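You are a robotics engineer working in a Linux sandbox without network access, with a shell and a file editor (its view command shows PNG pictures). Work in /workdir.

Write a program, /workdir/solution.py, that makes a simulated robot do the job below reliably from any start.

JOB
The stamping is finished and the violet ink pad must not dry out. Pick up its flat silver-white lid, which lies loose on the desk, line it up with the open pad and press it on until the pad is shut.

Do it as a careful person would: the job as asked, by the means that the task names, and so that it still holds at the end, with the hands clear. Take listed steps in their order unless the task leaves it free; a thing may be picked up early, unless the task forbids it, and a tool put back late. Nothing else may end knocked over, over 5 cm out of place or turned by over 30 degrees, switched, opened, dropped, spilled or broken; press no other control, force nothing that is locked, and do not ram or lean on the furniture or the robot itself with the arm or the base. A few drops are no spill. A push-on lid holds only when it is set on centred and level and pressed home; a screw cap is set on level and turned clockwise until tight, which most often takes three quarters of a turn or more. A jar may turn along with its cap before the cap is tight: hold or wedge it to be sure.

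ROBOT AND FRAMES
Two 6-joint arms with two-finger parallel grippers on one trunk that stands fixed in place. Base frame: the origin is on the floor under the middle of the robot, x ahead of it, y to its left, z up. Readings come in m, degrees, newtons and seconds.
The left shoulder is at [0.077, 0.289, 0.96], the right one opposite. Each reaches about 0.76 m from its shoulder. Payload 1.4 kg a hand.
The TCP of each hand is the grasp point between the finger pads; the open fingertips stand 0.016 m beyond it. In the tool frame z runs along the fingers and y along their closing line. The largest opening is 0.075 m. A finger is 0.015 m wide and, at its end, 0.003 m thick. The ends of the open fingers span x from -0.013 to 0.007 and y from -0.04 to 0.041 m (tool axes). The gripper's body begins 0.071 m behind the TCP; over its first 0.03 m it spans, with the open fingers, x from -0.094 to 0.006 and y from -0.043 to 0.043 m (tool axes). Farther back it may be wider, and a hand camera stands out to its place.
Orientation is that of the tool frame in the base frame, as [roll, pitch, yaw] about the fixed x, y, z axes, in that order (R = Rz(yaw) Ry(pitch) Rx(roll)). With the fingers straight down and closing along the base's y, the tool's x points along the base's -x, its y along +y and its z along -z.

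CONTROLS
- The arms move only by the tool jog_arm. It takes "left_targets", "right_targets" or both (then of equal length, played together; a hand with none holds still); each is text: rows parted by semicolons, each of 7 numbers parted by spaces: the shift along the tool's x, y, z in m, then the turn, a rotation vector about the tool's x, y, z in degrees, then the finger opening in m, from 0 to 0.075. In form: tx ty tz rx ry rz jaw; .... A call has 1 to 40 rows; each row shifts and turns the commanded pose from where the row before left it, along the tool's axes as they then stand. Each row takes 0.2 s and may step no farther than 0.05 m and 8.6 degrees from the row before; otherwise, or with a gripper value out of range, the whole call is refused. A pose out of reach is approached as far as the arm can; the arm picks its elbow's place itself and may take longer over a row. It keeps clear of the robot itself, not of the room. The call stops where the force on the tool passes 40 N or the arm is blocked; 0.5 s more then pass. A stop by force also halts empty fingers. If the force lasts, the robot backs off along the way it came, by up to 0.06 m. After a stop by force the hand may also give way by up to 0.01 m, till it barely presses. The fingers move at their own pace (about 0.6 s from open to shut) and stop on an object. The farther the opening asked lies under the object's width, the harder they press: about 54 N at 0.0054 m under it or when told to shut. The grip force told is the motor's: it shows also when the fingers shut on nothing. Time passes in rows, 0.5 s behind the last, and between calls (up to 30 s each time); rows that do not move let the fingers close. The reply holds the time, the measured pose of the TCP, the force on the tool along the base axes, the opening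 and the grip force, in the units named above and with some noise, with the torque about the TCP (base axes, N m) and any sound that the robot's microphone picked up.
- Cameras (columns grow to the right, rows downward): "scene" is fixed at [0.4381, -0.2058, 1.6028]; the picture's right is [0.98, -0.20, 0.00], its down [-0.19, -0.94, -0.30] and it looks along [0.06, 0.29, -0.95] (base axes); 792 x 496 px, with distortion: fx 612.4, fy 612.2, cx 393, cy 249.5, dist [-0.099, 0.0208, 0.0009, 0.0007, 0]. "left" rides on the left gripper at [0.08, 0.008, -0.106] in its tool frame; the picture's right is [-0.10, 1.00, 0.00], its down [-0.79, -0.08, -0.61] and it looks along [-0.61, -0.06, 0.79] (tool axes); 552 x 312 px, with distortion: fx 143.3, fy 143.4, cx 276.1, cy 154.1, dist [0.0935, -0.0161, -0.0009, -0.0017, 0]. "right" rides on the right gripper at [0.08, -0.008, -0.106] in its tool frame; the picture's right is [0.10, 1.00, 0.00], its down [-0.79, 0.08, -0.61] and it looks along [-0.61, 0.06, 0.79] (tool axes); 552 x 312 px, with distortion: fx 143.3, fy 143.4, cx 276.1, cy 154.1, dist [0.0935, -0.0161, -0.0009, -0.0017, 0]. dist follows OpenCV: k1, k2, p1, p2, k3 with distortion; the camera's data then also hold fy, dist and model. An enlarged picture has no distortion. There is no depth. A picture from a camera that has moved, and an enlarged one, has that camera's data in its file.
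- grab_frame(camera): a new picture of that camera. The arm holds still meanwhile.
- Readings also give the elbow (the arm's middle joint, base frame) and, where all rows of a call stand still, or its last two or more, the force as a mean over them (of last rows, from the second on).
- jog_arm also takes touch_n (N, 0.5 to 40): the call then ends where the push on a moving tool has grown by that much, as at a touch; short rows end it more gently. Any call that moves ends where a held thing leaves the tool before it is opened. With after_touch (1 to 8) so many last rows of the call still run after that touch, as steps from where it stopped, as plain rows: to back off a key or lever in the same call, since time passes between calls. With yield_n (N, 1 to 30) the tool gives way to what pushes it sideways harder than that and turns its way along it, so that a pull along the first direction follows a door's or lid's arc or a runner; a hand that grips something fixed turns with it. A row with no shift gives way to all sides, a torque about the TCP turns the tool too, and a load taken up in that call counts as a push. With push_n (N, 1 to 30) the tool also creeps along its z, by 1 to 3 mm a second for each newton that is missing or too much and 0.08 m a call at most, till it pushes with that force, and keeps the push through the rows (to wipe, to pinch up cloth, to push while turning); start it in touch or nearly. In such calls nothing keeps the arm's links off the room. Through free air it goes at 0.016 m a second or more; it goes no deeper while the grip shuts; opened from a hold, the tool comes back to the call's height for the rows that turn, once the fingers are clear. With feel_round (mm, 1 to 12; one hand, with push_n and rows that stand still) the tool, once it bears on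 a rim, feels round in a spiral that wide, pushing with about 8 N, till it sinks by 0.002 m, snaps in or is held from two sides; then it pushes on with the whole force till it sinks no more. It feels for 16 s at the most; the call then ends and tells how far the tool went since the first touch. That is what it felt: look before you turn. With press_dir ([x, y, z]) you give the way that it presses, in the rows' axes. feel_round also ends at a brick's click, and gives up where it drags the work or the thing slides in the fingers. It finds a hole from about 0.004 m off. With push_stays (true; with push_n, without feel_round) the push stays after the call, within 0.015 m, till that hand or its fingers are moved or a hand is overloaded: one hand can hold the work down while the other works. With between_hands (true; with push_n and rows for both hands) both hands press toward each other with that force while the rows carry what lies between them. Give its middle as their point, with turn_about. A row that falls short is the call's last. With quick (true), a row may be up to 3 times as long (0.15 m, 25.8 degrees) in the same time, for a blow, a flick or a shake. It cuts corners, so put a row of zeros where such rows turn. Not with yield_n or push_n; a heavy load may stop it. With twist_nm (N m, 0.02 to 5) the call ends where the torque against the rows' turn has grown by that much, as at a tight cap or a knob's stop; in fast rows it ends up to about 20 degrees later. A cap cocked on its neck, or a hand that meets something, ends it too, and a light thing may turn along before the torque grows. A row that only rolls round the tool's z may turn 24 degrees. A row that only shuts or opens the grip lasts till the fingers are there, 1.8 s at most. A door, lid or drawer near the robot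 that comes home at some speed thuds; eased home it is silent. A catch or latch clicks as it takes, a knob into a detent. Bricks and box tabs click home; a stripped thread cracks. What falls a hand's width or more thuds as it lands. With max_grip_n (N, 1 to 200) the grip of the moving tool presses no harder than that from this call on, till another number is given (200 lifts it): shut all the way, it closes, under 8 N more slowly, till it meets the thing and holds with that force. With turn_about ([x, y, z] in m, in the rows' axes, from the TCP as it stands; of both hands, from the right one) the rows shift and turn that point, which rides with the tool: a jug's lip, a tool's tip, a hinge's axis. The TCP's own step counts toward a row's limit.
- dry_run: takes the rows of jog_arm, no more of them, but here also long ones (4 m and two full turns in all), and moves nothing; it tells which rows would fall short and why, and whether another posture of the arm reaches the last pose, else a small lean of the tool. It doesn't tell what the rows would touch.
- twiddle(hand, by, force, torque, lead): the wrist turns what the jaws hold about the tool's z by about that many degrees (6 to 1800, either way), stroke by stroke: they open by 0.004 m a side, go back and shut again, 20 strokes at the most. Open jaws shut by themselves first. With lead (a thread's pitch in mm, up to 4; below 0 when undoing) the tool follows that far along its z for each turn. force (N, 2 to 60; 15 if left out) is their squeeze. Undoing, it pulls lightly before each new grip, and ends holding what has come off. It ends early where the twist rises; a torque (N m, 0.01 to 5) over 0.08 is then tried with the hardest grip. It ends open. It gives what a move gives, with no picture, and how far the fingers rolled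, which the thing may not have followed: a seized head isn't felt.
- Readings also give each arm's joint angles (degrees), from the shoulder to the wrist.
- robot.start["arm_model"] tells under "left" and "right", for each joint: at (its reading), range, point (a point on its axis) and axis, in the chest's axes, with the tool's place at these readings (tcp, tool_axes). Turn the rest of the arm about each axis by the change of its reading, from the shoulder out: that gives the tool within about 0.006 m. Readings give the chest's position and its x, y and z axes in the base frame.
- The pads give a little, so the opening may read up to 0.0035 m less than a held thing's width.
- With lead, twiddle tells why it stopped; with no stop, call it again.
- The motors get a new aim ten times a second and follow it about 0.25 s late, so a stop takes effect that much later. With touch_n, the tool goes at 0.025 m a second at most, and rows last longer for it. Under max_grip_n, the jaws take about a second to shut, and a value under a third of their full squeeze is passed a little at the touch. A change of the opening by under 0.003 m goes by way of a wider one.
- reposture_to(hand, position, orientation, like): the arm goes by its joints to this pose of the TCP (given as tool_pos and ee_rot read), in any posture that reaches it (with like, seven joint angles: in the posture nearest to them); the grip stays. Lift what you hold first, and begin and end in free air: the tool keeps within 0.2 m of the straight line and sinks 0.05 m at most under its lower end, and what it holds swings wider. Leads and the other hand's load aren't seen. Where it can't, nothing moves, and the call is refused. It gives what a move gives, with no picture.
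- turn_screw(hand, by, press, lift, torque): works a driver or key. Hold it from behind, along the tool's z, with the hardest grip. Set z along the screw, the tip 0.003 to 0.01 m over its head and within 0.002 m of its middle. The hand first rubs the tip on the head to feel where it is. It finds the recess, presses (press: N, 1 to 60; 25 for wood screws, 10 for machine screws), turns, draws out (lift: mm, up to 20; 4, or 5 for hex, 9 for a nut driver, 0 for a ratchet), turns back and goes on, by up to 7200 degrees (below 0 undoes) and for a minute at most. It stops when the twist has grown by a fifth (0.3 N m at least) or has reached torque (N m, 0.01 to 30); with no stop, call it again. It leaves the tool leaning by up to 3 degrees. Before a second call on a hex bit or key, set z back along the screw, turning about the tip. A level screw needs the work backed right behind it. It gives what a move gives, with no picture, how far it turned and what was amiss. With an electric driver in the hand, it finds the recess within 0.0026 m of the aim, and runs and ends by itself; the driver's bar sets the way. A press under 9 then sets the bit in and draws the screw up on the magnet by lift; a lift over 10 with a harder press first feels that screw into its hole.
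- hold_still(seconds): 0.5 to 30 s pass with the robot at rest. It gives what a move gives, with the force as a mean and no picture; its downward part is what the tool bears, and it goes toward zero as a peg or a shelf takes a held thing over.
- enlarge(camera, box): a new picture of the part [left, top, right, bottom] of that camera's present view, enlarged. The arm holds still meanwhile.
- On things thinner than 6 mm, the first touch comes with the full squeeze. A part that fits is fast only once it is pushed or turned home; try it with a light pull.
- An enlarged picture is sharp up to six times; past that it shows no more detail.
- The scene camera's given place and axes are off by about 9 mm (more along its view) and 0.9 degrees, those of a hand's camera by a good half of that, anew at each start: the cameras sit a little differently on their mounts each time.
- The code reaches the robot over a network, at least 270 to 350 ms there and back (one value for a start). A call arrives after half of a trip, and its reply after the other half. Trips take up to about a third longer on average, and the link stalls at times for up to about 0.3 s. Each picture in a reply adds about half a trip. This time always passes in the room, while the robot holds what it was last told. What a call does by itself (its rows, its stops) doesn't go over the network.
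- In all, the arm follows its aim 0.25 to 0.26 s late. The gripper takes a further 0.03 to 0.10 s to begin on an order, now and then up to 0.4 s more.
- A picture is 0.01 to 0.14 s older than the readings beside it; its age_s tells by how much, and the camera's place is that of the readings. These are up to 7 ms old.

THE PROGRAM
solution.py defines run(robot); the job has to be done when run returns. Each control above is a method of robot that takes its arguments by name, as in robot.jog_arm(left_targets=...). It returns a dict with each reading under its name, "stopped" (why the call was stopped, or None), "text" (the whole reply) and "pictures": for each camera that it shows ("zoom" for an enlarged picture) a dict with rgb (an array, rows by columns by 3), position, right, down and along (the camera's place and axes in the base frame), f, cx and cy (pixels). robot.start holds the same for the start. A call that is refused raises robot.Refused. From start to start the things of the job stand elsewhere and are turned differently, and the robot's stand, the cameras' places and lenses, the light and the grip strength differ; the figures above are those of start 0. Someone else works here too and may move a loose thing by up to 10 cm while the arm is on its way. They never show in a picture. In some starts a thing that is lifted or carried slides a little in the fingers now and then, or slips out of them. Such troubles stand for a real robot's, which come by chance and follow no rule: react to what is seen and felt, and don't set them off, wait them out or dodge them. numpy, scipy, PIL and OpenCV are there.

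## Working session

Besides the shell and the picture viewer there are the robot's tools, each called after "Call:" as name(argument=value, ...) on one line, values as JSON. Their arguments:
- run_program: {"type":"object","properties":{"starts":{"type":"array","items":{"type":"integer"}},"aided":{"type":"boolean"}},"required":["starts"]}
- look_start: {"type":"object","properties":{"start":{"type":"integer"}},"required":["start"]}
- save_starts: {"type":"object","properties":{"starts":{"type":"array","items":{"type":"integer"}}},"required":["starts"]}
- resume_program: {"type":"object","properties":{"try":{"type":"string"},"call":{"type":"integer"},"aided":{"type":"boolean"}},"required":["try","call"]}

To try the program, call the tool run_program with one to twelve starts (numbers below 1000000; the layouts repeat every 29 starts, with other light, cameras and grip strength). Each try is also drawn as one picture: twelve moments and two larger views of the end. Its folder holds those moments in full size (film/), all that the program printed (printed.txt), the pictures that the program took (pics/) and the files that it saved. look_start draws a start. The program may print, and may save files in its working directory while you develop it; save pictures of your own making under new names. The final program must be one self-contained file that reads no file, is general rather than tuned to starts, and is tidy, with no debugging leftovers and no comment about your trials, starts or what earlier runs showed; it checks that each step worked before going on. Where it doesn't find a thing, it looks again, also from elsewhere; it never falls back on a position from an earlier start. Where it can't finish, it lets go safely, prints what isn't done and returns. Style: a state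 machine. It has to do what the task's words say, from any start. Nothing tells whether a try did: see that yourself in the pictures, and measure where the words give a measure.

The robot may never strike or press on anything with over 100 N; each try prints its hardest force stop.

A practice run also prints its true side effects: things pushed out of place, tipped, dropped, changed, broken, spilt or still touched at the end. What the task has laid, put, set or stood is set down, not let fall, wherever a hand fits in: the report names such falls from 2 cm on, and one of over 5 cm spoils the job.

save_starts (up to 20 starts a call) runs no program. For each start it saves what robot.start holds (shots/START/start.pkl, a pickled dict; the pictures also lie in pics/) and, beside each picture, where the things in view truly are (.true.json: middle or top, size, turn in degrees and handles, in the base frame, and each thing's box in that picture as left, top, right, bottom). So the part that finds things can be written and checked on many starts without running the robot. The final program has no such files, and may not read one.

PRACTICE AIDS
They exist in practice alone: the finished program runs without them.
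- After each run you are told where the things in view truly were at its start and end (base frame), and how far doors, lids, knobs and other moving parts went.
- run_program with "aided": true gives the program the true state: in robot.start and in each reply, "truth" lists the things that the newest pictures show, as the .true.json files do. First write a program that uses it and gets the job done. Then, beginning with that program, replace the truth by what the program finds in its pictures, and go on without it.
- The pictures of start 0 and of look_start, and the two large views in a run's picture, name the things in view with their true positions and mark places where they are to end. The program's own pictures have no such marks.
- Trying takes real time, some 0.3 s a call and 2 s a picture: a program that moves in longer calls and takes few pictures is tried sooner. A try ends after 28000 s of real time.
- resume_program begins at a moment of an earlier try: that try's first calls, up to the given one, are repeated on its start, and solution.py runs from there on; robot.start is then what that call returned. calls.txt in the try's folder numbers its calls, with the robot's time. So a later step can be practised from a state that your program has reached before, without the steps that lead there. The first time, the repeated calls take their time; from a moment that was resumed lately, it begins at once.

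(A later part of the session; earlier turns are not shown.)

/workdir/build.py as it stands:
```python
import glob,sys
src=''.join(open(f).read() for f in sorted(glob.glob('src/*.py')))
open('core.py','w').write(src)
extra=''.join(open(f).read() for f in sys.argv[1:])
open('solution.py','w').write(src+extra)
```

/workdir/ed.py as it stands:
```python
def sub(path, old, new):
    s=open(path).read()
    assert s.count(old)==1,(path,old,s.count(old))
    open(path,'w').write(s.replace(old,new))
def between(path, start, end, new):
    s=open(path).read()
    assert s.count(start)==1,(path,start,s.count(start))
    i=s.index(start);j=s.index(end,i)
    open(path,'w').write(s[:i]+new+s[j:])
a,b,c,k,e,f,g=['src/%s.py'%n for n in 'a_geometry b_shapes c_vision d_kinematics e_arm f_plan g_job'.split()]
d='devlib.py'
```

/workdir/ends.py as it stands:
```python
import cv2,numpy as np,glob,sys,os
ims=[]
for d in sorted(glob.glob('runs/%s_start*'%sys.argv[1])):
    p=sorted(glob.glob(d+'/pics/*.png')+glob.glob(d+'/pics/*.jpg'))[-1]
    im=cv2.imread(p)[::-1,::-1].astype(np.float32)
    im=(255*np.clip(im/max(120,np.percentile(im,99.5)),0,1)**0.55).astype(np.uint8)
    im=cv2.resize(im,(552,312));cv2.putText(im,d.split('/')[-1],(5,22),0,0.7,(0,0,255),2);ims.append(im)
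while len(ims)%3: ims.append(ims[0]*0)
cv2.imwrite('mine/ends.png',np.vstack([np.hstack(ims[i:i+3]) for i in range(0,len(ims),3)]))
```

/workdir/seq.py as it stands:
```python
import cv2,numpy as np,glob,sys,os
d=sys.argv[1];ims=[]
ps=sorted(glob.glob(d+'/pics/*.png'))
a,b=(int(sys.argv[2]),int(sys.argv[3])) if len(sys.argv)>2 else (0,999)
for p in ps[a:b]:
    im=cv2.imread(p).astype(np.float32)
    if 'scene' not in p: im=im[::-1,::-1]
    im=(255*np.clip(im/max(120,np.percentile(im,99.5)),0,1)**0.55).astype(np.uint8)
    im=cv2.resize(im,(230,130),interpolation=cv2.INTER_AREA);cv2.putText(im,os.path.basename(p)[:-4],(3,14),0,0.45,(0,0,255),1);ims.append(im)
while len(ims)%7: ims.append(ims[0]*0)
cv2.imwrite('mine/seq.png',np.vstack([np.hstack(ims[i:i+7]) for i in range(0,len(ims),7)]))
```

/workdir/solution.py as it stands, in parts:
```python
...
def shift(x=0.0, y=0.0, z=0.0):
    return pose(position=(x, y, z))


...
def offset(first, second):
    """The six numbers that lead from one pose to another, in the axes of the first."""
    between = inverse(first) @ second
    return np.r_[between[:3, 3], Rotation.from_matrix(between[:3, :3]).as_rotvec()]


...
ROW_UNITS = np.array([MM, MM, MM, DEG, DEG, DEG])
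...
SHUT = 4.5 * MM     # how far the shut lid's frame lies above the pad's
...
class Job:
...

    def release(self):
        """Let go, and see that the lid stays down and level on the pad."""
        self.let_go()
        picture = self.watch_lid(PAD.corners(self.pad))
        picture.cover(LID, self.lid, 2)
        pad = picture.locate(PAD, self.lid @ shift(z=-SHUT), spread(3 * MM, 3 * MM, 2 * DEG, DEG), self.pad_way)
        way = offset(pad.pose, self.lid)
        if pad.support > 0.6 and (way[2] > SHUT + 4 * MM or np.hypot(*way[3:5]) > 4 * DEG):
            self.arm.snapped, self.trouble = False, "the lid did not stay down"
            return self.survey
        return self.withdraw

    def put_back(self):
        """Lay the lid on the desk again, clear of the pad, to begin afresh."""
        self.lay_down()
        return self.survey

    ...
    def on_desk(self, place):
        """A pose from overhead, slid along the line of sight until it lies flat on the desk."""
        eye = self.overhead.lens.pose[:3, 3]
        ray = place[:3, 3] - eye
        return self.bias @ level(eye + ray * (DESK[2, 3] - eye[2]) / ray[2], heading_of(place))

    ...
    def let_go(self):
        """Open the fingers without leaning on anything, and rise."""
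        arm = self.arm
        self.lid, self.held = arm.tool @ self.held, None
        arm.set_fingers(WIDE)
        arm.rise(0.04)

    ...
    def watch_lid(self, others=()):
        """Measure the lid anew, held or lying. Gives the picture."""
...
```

```bash
cd /workdir && python3 - <<'EOF'
from ed import *
between(g,'    def release(self):','    def put_back(self):','''    def release(self):
        """Let go, and see that the lid stays down and level on the pad, which may have slid a little under it."""
        self.let_go()
        self.watch_lid()
        miss = offset(self.pad @ shift(z=SHUT), self.lid)
        if (abs(miss) < np.array([25, 25, 7, 4, 5.5, 10]) * ROW_UNITS).all():
            return self.withdraw
        self.arm.snapped, self.trouble = False, "the lid did not stay down"
        return self.survey

''')
EOF
python3 build.py && python3 -c "import solution"; awk 'length>120{print FILENAME": "FNR": "length}' solution.py; python3 seq.py runs/033_start117 0 21
```

```text
(no output)
```

View /workdir/mine/seq.png

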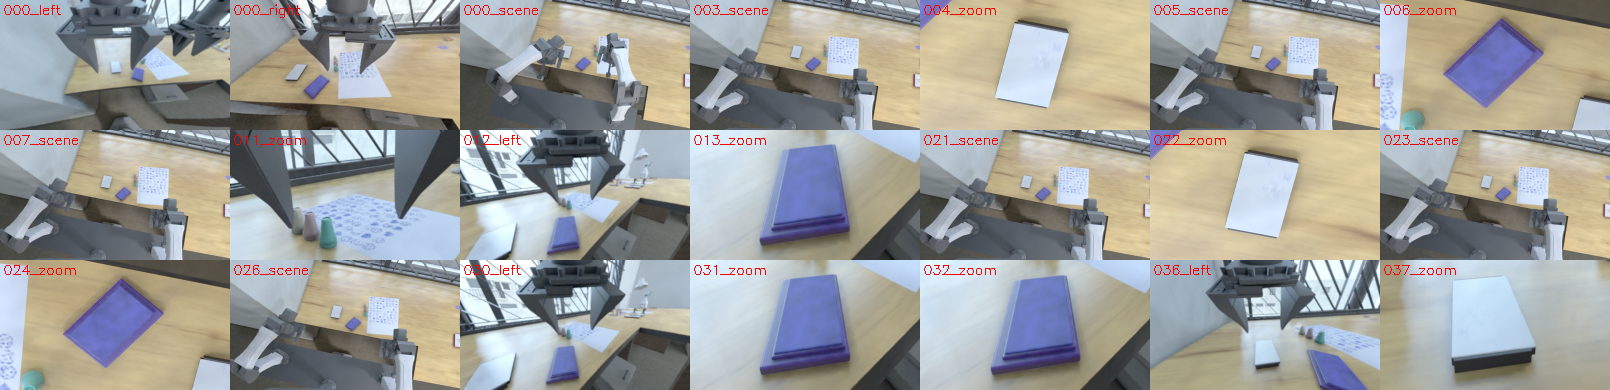

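```bash
cd /workdir && cp -r src mine/src_034 && md5sum solution.py
```

```text
e44e3e19f0170bb08301e0568be84105  solution.py
```

Call:
run_program(starts=[124,125,126,127,128,129,130,131,132,133,134,135])

```text
start 124: the program ran to its end; ended at 105 s after 52 calls; force stops 0; side effects: none; picture: runs/034_start124/film.png
truly, at the start (base frame, m): violet ink pad middle [0.413, -0.049, 0.766], turned 60.0 degrees; teal smile stamp middle [0.503, -0.123, 0.782], turned -90.0 degrees; cover of the teal stamp middle [0.503, -0.123, 0.763], turned -90.0 degrees; pink wink stamp middle [0.538, -0.115, 0.782], turned -50.0 degrees; cover of the pink stamp middle [0.538, -0.115, 0.763], turned -50.0 degrees; half stamped sheet middle [0.523, -0.241, 0.76], its own corners [[0.363, -0.155, 0.76], [0.389, -0.364, 0.76], [0.684, -0.327, 0.76], [0.658, -0.119, 0.761]], 100% lying open; cream heart stamp middle [0.571, -0.109, 0.782], turned -100.0 degrees; cover of the cream stamp middle [0.571, -0.109, 0.763], turned -100.0 degrees; lid of the violet ink pad middle [0.48, 0.08, 0.766], turned -90.0 degrees
truly, at the end (base frame, m): violet ink pad middle [0.415, -0.052, 0.766], turned 60.0 degrees; lid of the violet ink pad middle [0.416, -0.05, 0.77], turned -120.0 degrees; half stamped sheet middle [0.523, -0.241, 0.76], its own corners [[0.363, -0.155, 0.76], [0.389, -0.364, 0.76], [0.684, -0.327, 0.76], [0.658, -0.119, 0.761]], 100% lying open; teal smile stamp middle [0.503, -0.123, 0.782], turned -90.0 degrees; cover of the teal stamp middle [0.503, -0.123, 0.763], turned -90.0 degrees; pink wink stamp middle [0.538, -0.115, 0.782], turned -50.0 degrees; cover of the pink stamp middle [0.538, -0.115, 0.763], turned -50.0 degrees
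The pad is shut.

start 125: the program ran to its end; ended at 106 s after 52 calls; force stops 0; side effects: none; picture: runs/034_start125/film.png
truly, at the start (base frame, m): violet ink pad middle [0.491, 0.008, 0.766], turned 49.0 degrees; lid of the violet ink pad middle [0.53, 0.13, 0.766], turned -90.0 degrees; teal smile stamp middle [0.553, -0.073, 0.782], turned -90.0 degrees; cover of the teal stamp middle [0.553, -0.073, 0.763], turned -90.0 degrees; pink wink stamp middle [0.588, -0.065, 0.782], turned -50.0 degrees; cover of the pink stamp middle [0.588, -0.065, 0.763], turned -50.0 degrees; half stamped sheet middle [0.573, -0.191, 0.76], its own corners [[0.413, -0.105, 0.76], [0.439, -0.314, 0.76], [0.734, -0.277, 0.76], [0.708, -0.069, 0.761]], 100% lying open; cream heart stamp middle [0.621, -0.059, 0.782], turned -100.0 degrees; cover of the cream stamp middle [0.621, -0.059, 0.763], turned -100.0 degrees
truly, at the end (base frame, m): violet ink pad middle [0.496, 0.006, 0.766], turned 49.0 degrees; lid of the violet ink pad middle [0.498, 0.008, 0.77], turned -131.0 degrees
The pad is shut.

start 126: the program ran to its end; ended at 106 s after 53 calls; force stops 0; side effects: none; picture: runs/034_start126/film.png
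truly, at the start (base frame, m): violet ink pad middle [0.535, -0.032, 0.766], turned -85.0 degrees; lid of the violet ink pad middle [0.48, 0.08, 0.766], turned -90.0 degrees; teal smile stamp middle [0.503, -0.123, 0.782], turned -90.0 degrees; pink wink stamp middle [0.538, -0.115, 0.782], turned -50.0 degrees; cream heart stamp middle [0.571, -0.109, 0.782], turned -100.0 degrees; half stamped sheet middle [0.523, -0.241, 0.76], its own corners [[0.363, -0.155, 0.76], [0.389, -0.364, 0.76], [0.684, -0.327, 0.76], [0.658, -0.119, 0.761]], 100% lying open
truly, at the end (base frame, m): violet ink pad middle [0.54, -0.032, 0.766], turned -85.0 degrees; half stamped sheet middle [0.523, -0.241, 0.76], its own corners [[0.363, -0.155, 0.76], [0.389, -0.364, 0.76], [0.684, -0.327, 0.76], [0.658, -0.119, 0.761]], 100% lying open; teal smile stamp middle [0.503, -0.123, 0.782], turned -90.0 degrees; cover of the teal stamp middle [0.503, -0.123, 0.763], turned -90.0 degrees; pink wink stamp middle [0.538, -0.115, 0.782], turned -50.0 degrees; cover of the pink stamp middle [0.538, -0.115, 0.763], turned -50.0 degrees
The pad is shut.

start 127: the program ran to its end; ended at 108 s after 53 calls; force stops 0; side effects: none; picture: runs/034_start127/film.png
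truly, at the start (base frame, m): violet ink pad middle [0.504, -0.02, 0.766], turned 77.0 degrees; teal smile stamp middle [0.503, -0.123, 0.782], turned -90.0 degrees; cover of the teal stamp middle [0.503, -0.123, 0.763], turned -90.0 degrees; lid of the violet ink pad middle [0.48, 0.08, 0.766], turned -90.0 degrees; pink wink stamp middle [0.538, -0.115, 0.782], turned -50.0 degrees; cover of the pink stamp middle [0.538, -0.115, 0.763], turned -50.0 degrees; half stamped sheet middle [0.523, -0.241, 0.76], its own corners [[0.363, -0.155, 0.76], [0.389, -0.364, 0.76], [0.684, -0.327, 0.76], [0.658, -0.119, 0.761]], 100% lying open; cream heart stamp middle [0.571, -0.109, 0.782], turned -100.0 degrees; cover of the cream stamp middle [0.571, -0.109, 0.763], turned -100.0 degrees
truly, at the end (base frame, m): violet ink pad middle [0.506, -0.021, 0.766], turned 76.0 degrees; half stamped sheet middle [0.523, -0.241, 0.76], its own corners [[0.363, -0.155, 0.76], [0.389, -0.364, 0.76], [0.684, -0.327, 0.76], [0.658, -0.119, 0.761]], 100% lying open; teal smile stamp middle [0.503, -0.123, 0.782], turned -90.0 degrees; cover of the teal stamp middle [0.503, -0.123, 0.763], turned -90.0 degrees; pink wink stamp middle [0.538, -0.115, 0.782], turned -50.0 degrees; cover of the pink stamp middle [0.538, -0.115, 0.763], turned -50.0 degrees
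The pad is shut.

start 128: the program ran to its end; ended at 125 s after 62 calls; force stops 0; side effects: none; picture: runs/034_start128/film.png
truly, at the start (base frame, m): violet ink pad middle [0.541, -0.01, 0.766], turned -107.0 degrees; lid of the violet ink pad middle [0.48, 0.08, 0.766], turned -90.0 degrees; teal smile stamp middle [0.503, -0.123, 0.782], turned -90.0 degrees; pink wink stamp middle [0.538, -0.115, 0.782], turned -50.0 degrees; cream heart stamp middle [0.571, -0.109, 0.782], turned -100.0 degrees; half stamped sheet middle [0.523, -0.241, 0.76], its own corners [[0.363, -0.155, 0.76], [0.389, -0.364, 0.76], [0.684, -0.327, 0.76], [0.658, -0.119, 0.761]], 100% lying open
truly, at the end (base frame, m): violet ink pad middle [0.446, -0.03, 0.766], turned -106.0 degrees; half stamped sheet middle [0.523, -0.241, 0.76], its own corners [[0.363, -0.155, 0.76], [0.389, -0.364, 0.76], [0.684, -0.327, 0.76], [0.658, -0.119, 0.761]], 100% lying open; teal smile stamp middle [0.503, -0.123, 0.782], turned -90.0 degrees; lid of the violet ink pad middle [0.445, -0.033, 0.77], turned -106.0 degrees; cover of the teal stamp middle [0.503, -0.123, 0.763], turned -90.0 degrees; pink wink stamp middle [0.538, -0.115, 0.782], turned -50.0 degrees; cover of the pink stamp middle [0.538, -0.115, 0.763], turned -50.0 degrees
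The pad is shut.

start 129: the program ran to its end; ended at 113 s after 55 calls; force stops 0; side effects: none; picture: runs/034_start129/film.png
truly, at the start (base frame, m): violet ink pad middle [0.473, -0.008, 0.766], turned -167.0 degrees; lid of the violet ink pad middle [0.53, 0.13, 0.766], turned -90.0 degrees; teal smile stamp middle [0.553, -0.073, 0.782], turned -90.0 degrees; cover of the teal stamp middle [0.553, -0.073, 0.763], turned -90.0 degrees; pink wink stamp middle [0.588, -0.065, 0.782], turned -50.0 degrees; half stamped sheet middle [0.573, -0.191, 0.76], its own corners [[0.413, -0.105, 0.76], [0.439, -0.314, 0.76], [0.734, -0.277, 0.76], [0.708, -0.069, 0.761]], 100% lying open; cover of the pink stamp middle [0.588, -0.065, 0.763], turned -50.0 degrees; cream heart stamp middle [0.621, -0.059, 0.782], turned -100.0 degrees; cover of the cream stamp middle [0.621, -0.059, 0.763], turned -100.0 degrees
truly, at the end (base frame, m): violet ink pad middle [0.477, -0.011, 0.766], turned -167.0 degrees; lid of the violet ink pad middle [0.474, -0.012, 0.77], turned -167.0 degrees
The pad is shut.

start 130: the program ran to its end; ended at 130 s after 64 calls; force stops 0; side effects: none; picture: runs/034_start130/film.png
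truly, at the start (base frame, m): violet ink pad middle [0.539, -0.027, 0.766], turned -50.0 degrees; teal smile stamp middle [0.503, -0.123, 0.782], turned -90.0 degrees; lid of the violet ink pad middle [0.48, 0.08, 0.766], turned -90.0 degrees; pink wink stamp middle [0.538, -0.115, 0.782], turned -50.0 degrees; cover of the pink stamp middle [0.538, -0.115, 0.763], turned -50.0 degrees; half stamped sheet middle [0.523, -0.241, 0.76], its own corners [[0.363, -0.155, 0.76], [0.389, -0.364, 0.76], [0.684, -0.327, 0.76], [0.658, -0.119, 0.761]], 100% lying open; cream heart stamp middle [0.571, -0.109, 0.782], turned -100.0 degrees; cover of the cream stamp middle [0.571, -0.109, 0.763], turned -100.0 degrees
truly, at the end (base frame, m): violet ink pad middle [0.541, -0.023, 0.766], turned -49.0 degrees; half stamped sheet middle [0.523, -0.241, 0.76], its own corners [[0.363, -0.155, 0.76], [0.389, -0.364, 0.76], [0.684, -0.327, 0.76], [0.658, -0.119, 0.761]], 100% lying open; teal smile stamp middle [0.503, -0.123, 0.782], turned -90.0 degrees; cover of the teal stamp middle [0.503, -0.123, 0.763], turned -90.0 degrees; pink wink stamp middle [0.538, -0.115, 0.782], turned -50.0 degrees; cover of the pink stamp middle [0.538, -0.115, 0.763], turned -50.0 degrees
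The pad is shut.

start 131: the program ran to its end; ended at 124 s after 58 calls; force stops 0; side effects: none; picture: runs/034_start131/film.png
truly, at the start (base frame, m): violet ink pad middle [0.436, -0.056, 0.766], turned -13.0 degrees; teal smile stamp middle [0.503, -0.123, 0.782], turned -90.0 degrees; cover of the teal stamp middle [0.503, -0.123, 0.763], turned -90.0 degrees; pink wink stamp middle [0.538, -0.115, 0.782], turned -50.0 degrees; lid of the violet ink pad middle [0.48, 0.08, 0.766], turned -90.0 degrees; half stamped sheet middle [0.523, -0.241, 0.76], its own corners [[0.363, -0.155, 0.76], [0.389, -0.364, 0.76], [0.684, -0.327, 0.76], [0.658, -0.119, 0.761]], 100% lying open; cover of the pink stamp middle [0.538, -0.115, 0.763], turned -50.0 degrees; cream heart stamp middle [0.571, -0.109, 0.782], turned -100.0 degrees; cover of the cream stamp middle [0.571, -0.109, 0.763], turned -100.0 degrees
truly, at the end (base frame, m): violet ink pad middle [0.437, -0.058, 0.766], turned -13.0 degrees; lid of the violet ink pad middle [0.439, -0.059, 0.77], turned 167.0 degrees; half stamped sheet middle [0.523, -0.241, 0.76], its own corners [[0.363, -0.155, 0.76], [0.389, -0.364, 0.76], [0.684, -0.327, 0.76], [0.658, -0.119, 0.761]], 100% lying open; teal smile stamp middle [0.503, -0.123, 0.782], turned -90.0 degrees; cover of the teal stamp middle [0.503, -0.123, 0.763], turned -90.0 degrees; pink wink stamp middle [0.538, -0.115, 0.782], turned -50.0 degrees; cover of the pink stamp middle [0.538, -0.115, 0.763], turned -50.0 degrees
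The pad is shut.

start 132: the program ran to its end; ended at 113 s after 55 calls; force stops 0; side effects: none; picture: runs/034_start132/film.png
truly, at the start (base frame, m): violet ink pad middle [0.493, 0.0, 0.766], turned 79.0 degrees; lid of the violet ink pad middle [0.53, 0.13, 0.766], turned -90.0 degrees; lid of the red ink pad middle [0.49, -0.73, 0.77], turned -86.0 degrees; red ink pad middle [0.49, -0.728, 0.766], turned -86.0 degrees; teal smile stamp middle [0.553, -0.073, 0.782], turned -90.0 degrees; cover of the teal stamp middle [0.553, -0.073, 0.763], turned -90.0 degrees; pink wink stamp middle [0.588, -0.065, 0.782], turned -50.0 degrees; cover of the pink stamp middle [0.588, -0.065, 0.763], turned -50.0 degrees; cream heart stamp middle [0.621, -0.059, 0.782], turned -100.0 degrees; cover of the cream stamp middle [0.621, -0.059, 0.763], turned -100.0 degrees; half stamped sheet middle [0.573, -0.191, 0.76], its own corners [[0.413, -0.105, 0.76], [0.439, -0.314, 0.76], [0.734, -0.277, 0.76], [0.708, -0.069, 0.761]], 100% lying open; lid of the green ink pad middle [0.485, -0.85, 0.77], turned -93.0 degrees; green ink pad middle [0.485, -0.848, 0.766], turned -93.0 degrees; yellow star stamp middle [0.658, -0.765, 0.786], turned -90.0 degrees
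truly, at the end (base frame, m): violet ink pad middle [0.497, -0.003, 0.766], turned 78.0 degrees
solution.py:123: RuntimeWarning: divide by zero encountered in divide
  hits = (other.middle + np.array([-half, half]) - points[:, None]) / (eye - points)[:, None]
The pad is shut.

start 133: the program ran to its end; ended at 113 s after 56 calls; force stops 0; side effects: none; picture: runs/034_start133/film.png
truly, at the start (base frame, m): violet ink pad middle [0.595, -0.026, 0.766], turned -88.0 degrees; teal smile stamp middle [0.503, -0.123, 0.782], turned -90.0 degrees; cover of the teal stamp middle [0.503, -0.123, 0.763], turned -90.0 degrees; lid of the violet ink pad middle [0.48, 0.08, 0.766], turned -90.0 degrees; pink wink stamp middle [0.538, -0.115, 0.782], turned -50.0 degrees; cover of the pink stamp middle [0.538, -0.115, 0.763], turned -50.0 degrees; cream heart stamp middle [0.571, -0.109, 0.782], turned -100.0 degrees; half stamped sheet middle [0.523, -0.241, 0.76], its own corners [[0.363, -0.155, 0.76], [0.389, -0.364, 0.76], [0.684, -0.327, 0.76], [0.658, -0.119, 0.761]], 100% lying open; cover of the cream stamp middle [0.571, -0.109, 0.763], turned -100.0 degrees
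truly, at the end (base frame, m): violet ink pad middle [0.599, -0.023, 0.766], turned -87.0 degrees; half stamped sheet middle [0.523, -0.241, 0.76], its own corners [[0.363, -0.155, 0.76], [0.389, -0.364, 0.76], [0.684, -0.327, 0.76], [0.658, -0.119, 0.761]], 100% lying open; teal smile stamp middle [0.503, -0.123, 0.782], turned -90.0 degrees; cover of the teal stamp middle [0.503, -0.123, 0.763], turned -90.0 degrees; pink wink stamp middle [0.538, -0.115, 0.782], turned -50.0 degrees; cover of the pink stamp middle [0.538, -0.115, 0.763], turned -50.0 degrees
The pad is shut.

start 134: the program ran to its end; ended at 119 s after 56 calls; force stops 0; side effects: none; picture: runs/034_start134/film.png
truly, at the start (base frame, m): violet ink pad middle [0.437, -0.053, 0.766], turned 68.0 degrees; teal smile stamp middle [0.553, -0.123, 0.782], turned -90.0 degrees; cover of the teal stamp middle [0.553, -0.123, 0.763], turned -90.0 degrees; pink wink stamp middle [0.588, -0.115, 0.782], turned -50.0 degrees; cover of the pink stamp middle [0.588, -0.115, 0.763], turned -50.0 degrees; half stamped sheet middle [0.573, -0.241, 0.76], its own corners [[0.413, -0.155, 0.76], [0.439, -0.364, 0.76], [0.734, -0.327, 0.76], [0.708, -0.119, 0.761]], 100% lying open; lid of the violet ink pad middle [0.53, 0.08, 0.766], turned -90.0 degrees; cream heart stamp middle [0.621, -0.109, 0.782], turned -100.0 degrees; cover of the cream stamp middle [0.621, -0.109, 0.763], turned -100.0 degrees
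truly, at the end (base frame, m): violet ink pad middle [0.439, -0.057, 0.766], turned 68.0 degrees; lid of the violet ink pad middle [0.44, -0.054, 0.77], turned -112.0 degrees; half stamped sheet middle [0.573, -0.241, 0.76], its own corners [[0.413, -0.155, 0.76], [0.439, -0.364, 0.76], [0.734, -0.327, 0.76], [0.708, -0.119, 0.761]], 100% lying open; teal smile stamp middle [0.553, -0.123, 0.782], turned -90.0 degrees
The pad is shut.

start 135: the program ran to its end; ended at 123 s after 56 calls; force stops 0; side effects: none; picture: runs/034_start135/film.png
truly, at the start (base frame, m): violet ink pad middle [0.442, -0.058, 0.766], turned -127.0 degrees; lid of the violet ink pad middle [0.53, 0.08, 0.766], turned -90.0 degrees; teal smile stamp middle [0.553, -0.123, 0.782], turned -90.0 degrees; cover of the teal stamp middle [0.553, -0.123, 0.763], turned -90.0 degrees; pink wink stamp middle [0.588, -0.115, 0.782], turned -50.0 degrees; cover of the pink stamp middle [0.588, -0.115, 0.763], turned -50.0 degrees; cream heart stamp middle [0.621, -0.109, 0.782], turned -100.0 degrees; half stamped sheet middle [0.573, -0.241, 0.76], its own corners [[0.413, -0.155, 0.76], [0.439, -0.364, 0.76], [0.734, -0.327, 0.76], [0.708, -0.119, 0.761]], 100% lying open; lid of the red ink pad middle [0.49, -0.78, 0.77], turned -86.0 degrees; red ink pad middle [0.49, -0.778, 0.766], turned -86.0 degrees
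truly, at the end (base frame, m): violet ink pad middle [0.445, -0.063, 0.766], turned -129.0 degrees; lid of the violet ink pad middle [0.443, -0.065, 0.77], turned -128.0 degrees; teal smile stamp middle [0.553, -0.123, 0.782], turned -90.0 degrees; half stamped sheet middle [0.573, -0.241, 0.76], its own corners [[0.413, -0.155, 0.76], [0.439, -0.364, 0.76], [0.734, -0.327, 0.76], [0.708, -0.119, 0.761]], 100% lying open
The pad is shut.
```

```bash
cd /workdir && python3 ends.py 034 && python3 - <<'EOF'
import cv2
im=cv2.imread('/workdir/mine/ends.png');cv2.imwrite('/workdir/mine/ends.png',cv2.resize(im,None,fx=0.7,fy=0.7,interpolation=cv2.INTER_AREA))
EOF
python3 seq.py runs/034_start128 && for d in runs/034_start*; do echo ${d##*_} $(awk '{printf "%s", substr($4,1,1)}' $d/calls.txt); done
```

```text
start124 jjgegegjjegeejjgeejejejejejejejegejjejejejejjjjjejjj
start125 jjgegegjjegeejjgeejejejejejejejegejjejejejejjjjjejjj
start126 jjgegegjjegeejjgeejejejejejejejegejjejejejejjjjjjejjj
start127 jjgegegjjegeejjgeejejejejejejejegejjejejejejjjjjjejjj
start128 jjgegegjjegeejjgeejejejejejejejegeejegejegejjejejejejjjjjjejjj
start129 jjgegegjjegeejjgeejejejejejejejegejjejejejejejjjjjjejjj
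start130 jjgegegjjjegeejjgeejjgeejejejejejejejegejjejejejejejejejjjjjejjj
start131 jjgegegjjegeejjgeejejejejejejejegejjejejejejejejjjjjjjejjj
start132 jjgegegjjegeejjgeejejejejejejejegejjejejejejejjjjjjejjj
start133 jjgegegjjjegeejjgeejejejejejejejejegejjejejejejjjjjjejjj
start134 jjgegegjjegeejjgeejejejejejejejejegejjejejejejejjjjjejjj
start135 jjgegegjjegeejjgeejejejejejejejejegejjejejejejjjjjjjejjj
```

View /workdir/mine/seq.png

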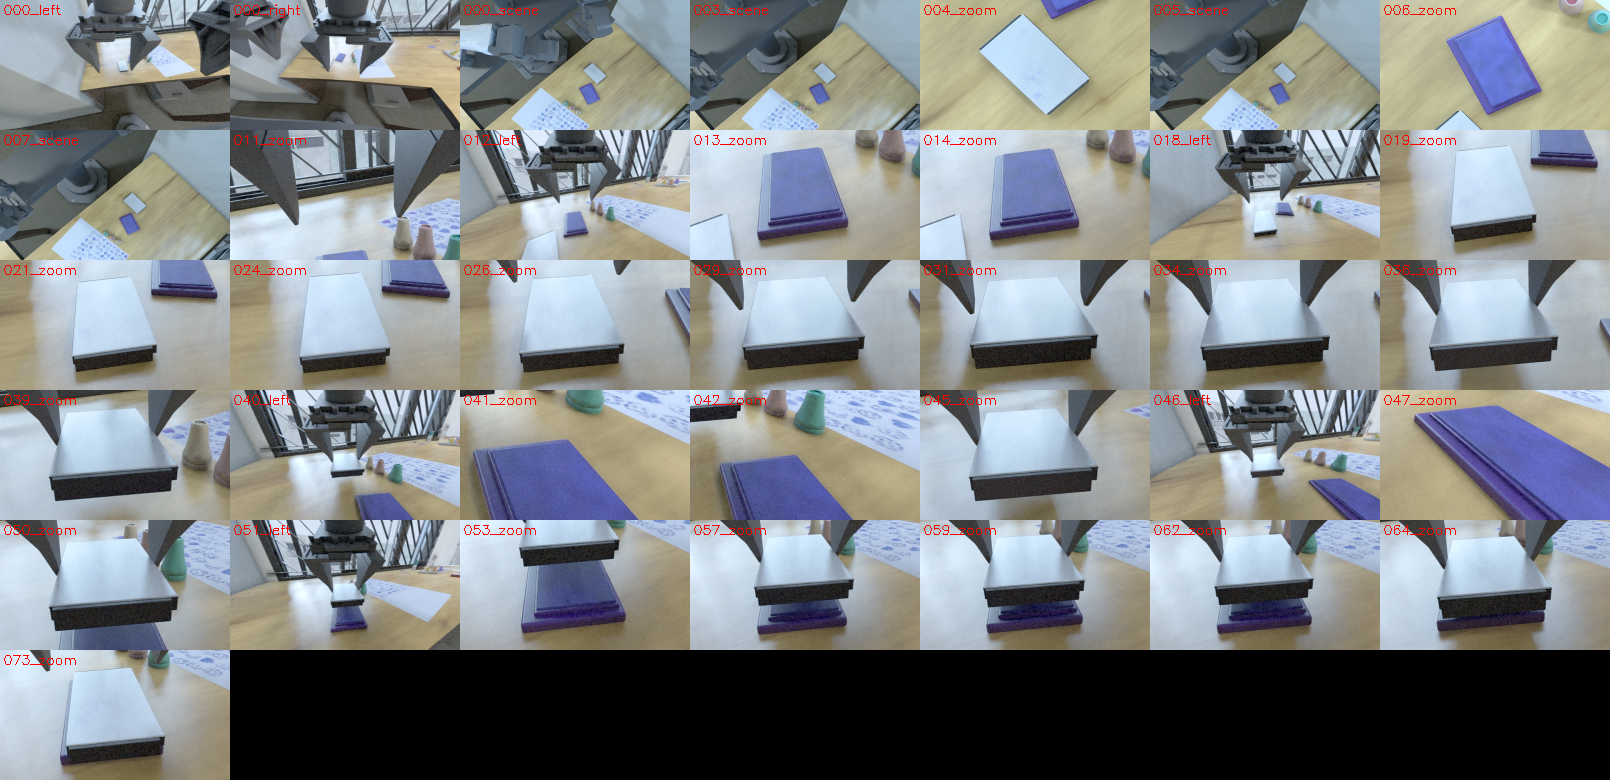

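View /workdir/mine/ends.png

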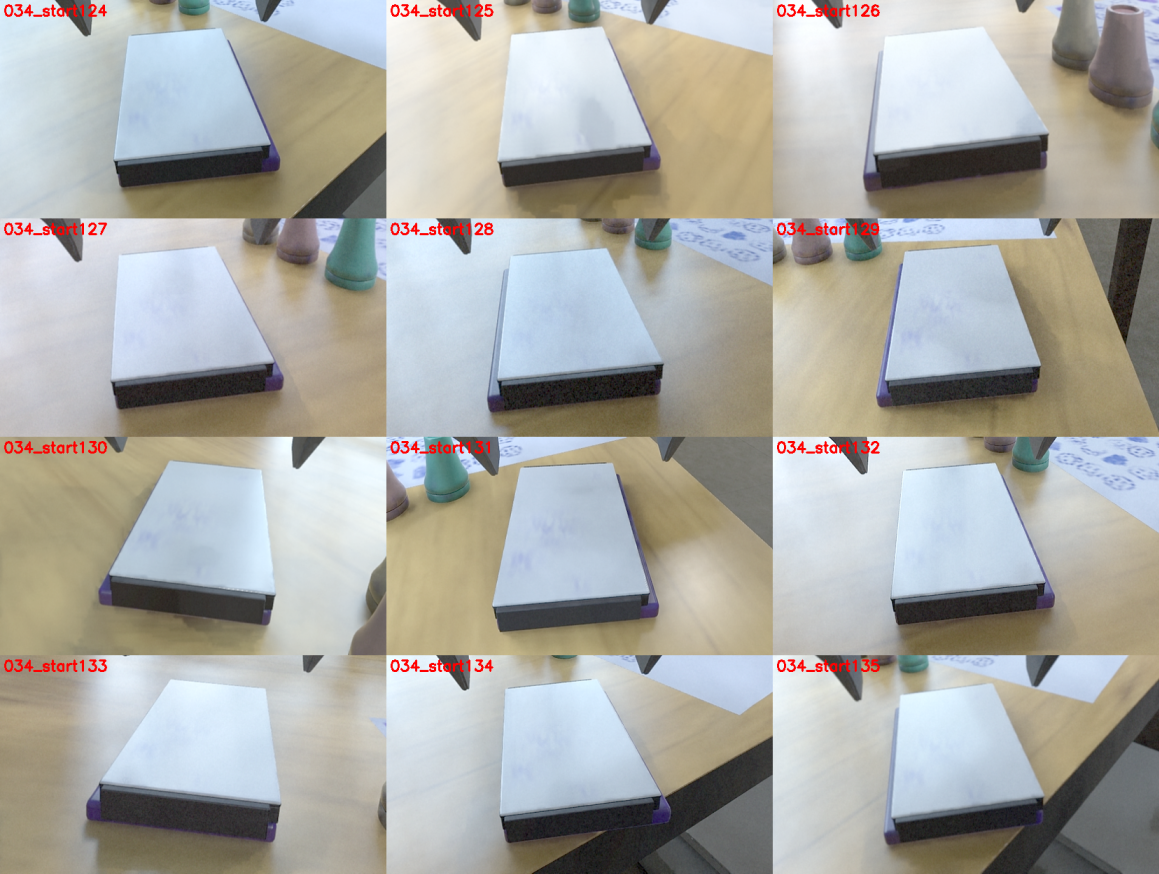

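```bash
cd /workdir && python3 - <<'EOF'
from ed import *
sub(b,'''/ (eye - points)[:, None]
''','''/ (eye - points + 1e-12)[:, None]
''')
sub(g,'''        """A pose from overhead, slid along the line of sight until it lies flat on the desk."""''','''        """A pose from overhead, slid along the line of sight until it lies flat on the desk."""''')
EOF
python3 build.py && python3 -W error -c "import solution"; awk 'length>120{print FILENAME": "FNR": "length}' solution.py; cp -r src mine/src_035; md5sum solution.py; sed -n '/^# -* the job/,/def approach/p' solution.py; grep -n -i "start [0-9]\|trial\|debug\|todo\|run [0-9]\|truth\|layout" solution.py
```

```text
d8274d29bce5a4536189b1425d5df6c9  solution.py
# ---------------------------------------------------------------- the job

DESK = level((0.52, 0.0, 0.76), 0)      # where to search; the cameras measure the true height
PARKS = {"left": level((0.19, 0.26, 0.98), -10 * DEG), "right": level((0.19, -0.28, 0.98), 5 * DEG)}
LOOKOUTS = {"left": level((0.47, 0.08, 0.87), -20 * DEG), "right": level((0.47, -0.08, 0.89), 20 * DEG)}
# The lid comes down a slope, a little short and with its near end low. Its near wall passes the pad's
# end and is pushed against it. Then the lid is levelled, and its far wall drops over the other end.
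SLOPE = np.array([0.5, 0, -1])
PITCH = 2.5 * DEG
LANDING = np.array([-1.5, 0, 4.5]) * MM     # where the near wall is when the lid meets the pad
SEAT = LANDING + SLOPE * 3.5 * MM
HOVER = inclined(*LANDING - SLOPE * 11 * MM, PITCH)
ROCKING = np.array([0, 1.5, 2.5, 2.5, 1, 0, -1.5, -3, -3, -1.5]) * DEG
PRESSES = [(15, [0]), (18, ROCKING), (24, [0])]     # newtons, and the angles to rock by
MOST_VISITS = 14


class Job:
    """The state machine. Each state is a method that gives the next one.

    lid and pad are the parts' poses as last seen, with x pointing the way the hand faces them.
    """

    def __init__(self, robot):
        self.robot = robot
        self.arms = [Arm(robot, side) for side in PARKS]
        self.overhead = Camera(robot, "scene")
        self.bias = np.eye(4)           # from what the overhead camera tells to what the hand's camera finds
        self.lid = self.pad = self.home = self.clutter = None
        self.pad_way = None             # where the pad's own x points: its tray is off its middle
        self.chosen = self.errand = None        # the plan, and what it is for: "fetch", "relay" or "shut"
        self.held = None                # the lid's pose in the tool frame, while the hand holds it
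        self.aside = 0.0                # how far to one side the lid hovers, against a drift on the way down
        self.sighted = {}               # where the empty hand's camera last found each part
        self.fetched = False            # whether the pad has been drawn closer: once is all it may move
        self.trouble = "the lid could not be brought into line"
        self.visits = Counter()

    def run(self):
        state = self.survey
        while state and self.visits["withdraw"] < 3:
            if self.visits[state.__name__] >= MOST_VISITS:
                state = self.withdraw
            self.visits[state.__name__] += 1
            try:
                state = state()
            except (Upset, self.robot.Refused) as error:
                self.trouble = str(error)
                state = self.withdraw if state == self.withdraw else self.recover
        print("The pad is shut." if self.arm.snapped else f"Not done: the pad is not shut ({self.trouble}).")

    # states

    def survey(self):
        """Find both parts from overhead, else with the hands' cameras, and see what else stands about."""
        self.park()
        lid = search(self.overhead.look, LID, DESK, 0.28)
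        pad = search(past(self.overhead.look, lid and lid.pose), PAD, DESK, 0.28)
        picture = self.overhead.look()
        for arm in self.arms:
            if lid is None or pad is None:
                self.arm = arm
                arm.swing(LOOKOUTS[arm.side] @ leaning(15 * DEG))
                arm.calibrate()
                lid = lid or search(arm.look, LID, DESK, 0.28)
                pad = pad or search(past(arm.look, lid and lid.pose), PAD, DESK, 0.28)
                self.park()
        if pad:
            self.pad, self.pad_way = self.on_desk(pad.pose), pad.way
        if lid is None or self.pad is None:
            self.trouble = f"the {'pad' if lid else 'lid'} was not found"
            return self.survey
        self.lid = self.on_desk(lid.pose)
        self.home = self.lid if self.home is None else self.home
        picture.pose = self.bias @ picture.pose
        picture.cover(LID, self.lid, 9)
        picture.cover(PAD, self.pad, 9)
        self.clutter = picture.clutter(self.bias @ DESK, 0.28)
        return self.plan

    def plan(self):
        """Choose the arm and the grip.

        A far pad has to come closer first. The lid is first laid elsewhere if it has to go from arm to arm,
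        or if it lies loose on the pad and hides it.
        """
        at_lid, direct, at_pad = (choose_plan(self.arms, *places, self.clutter)
                                  for places in ((self.lid, self.lid), (self.lid, self.pad), (self.pad, self.pad)))
        hidden = distance(self.lid, self.pad) < 0.07
        if at_pad.score < POOR and not self.fetched and not hidden:
            self.errand, self.chosen = "fetch", choose_fetch(self.arms, self.pad, self.pad_way, self.clutter)
            self.pad = self.chosen.start
        else:
            far = direct.score < min(POOR, at_pad.score - 0.1) and self.visits["put_back"] < 3
            self.errand, self.chosen = ("relay", at_lid) if far or hidden else ("shut", direct)
            self.lid, self.pad = self.chosen.start, facing(self.pad, self.chosen.end[:3, 0])
        if self.chosen.score < HOPELESS:
            self.trouble = "the parts are out of reach"
            return self.withdraw
        if self.chosen.arm is not self.arm:
            self.park([self.arm])
        self.arm = self.chosen.arm
        return self.approach

    def approach(self):
```

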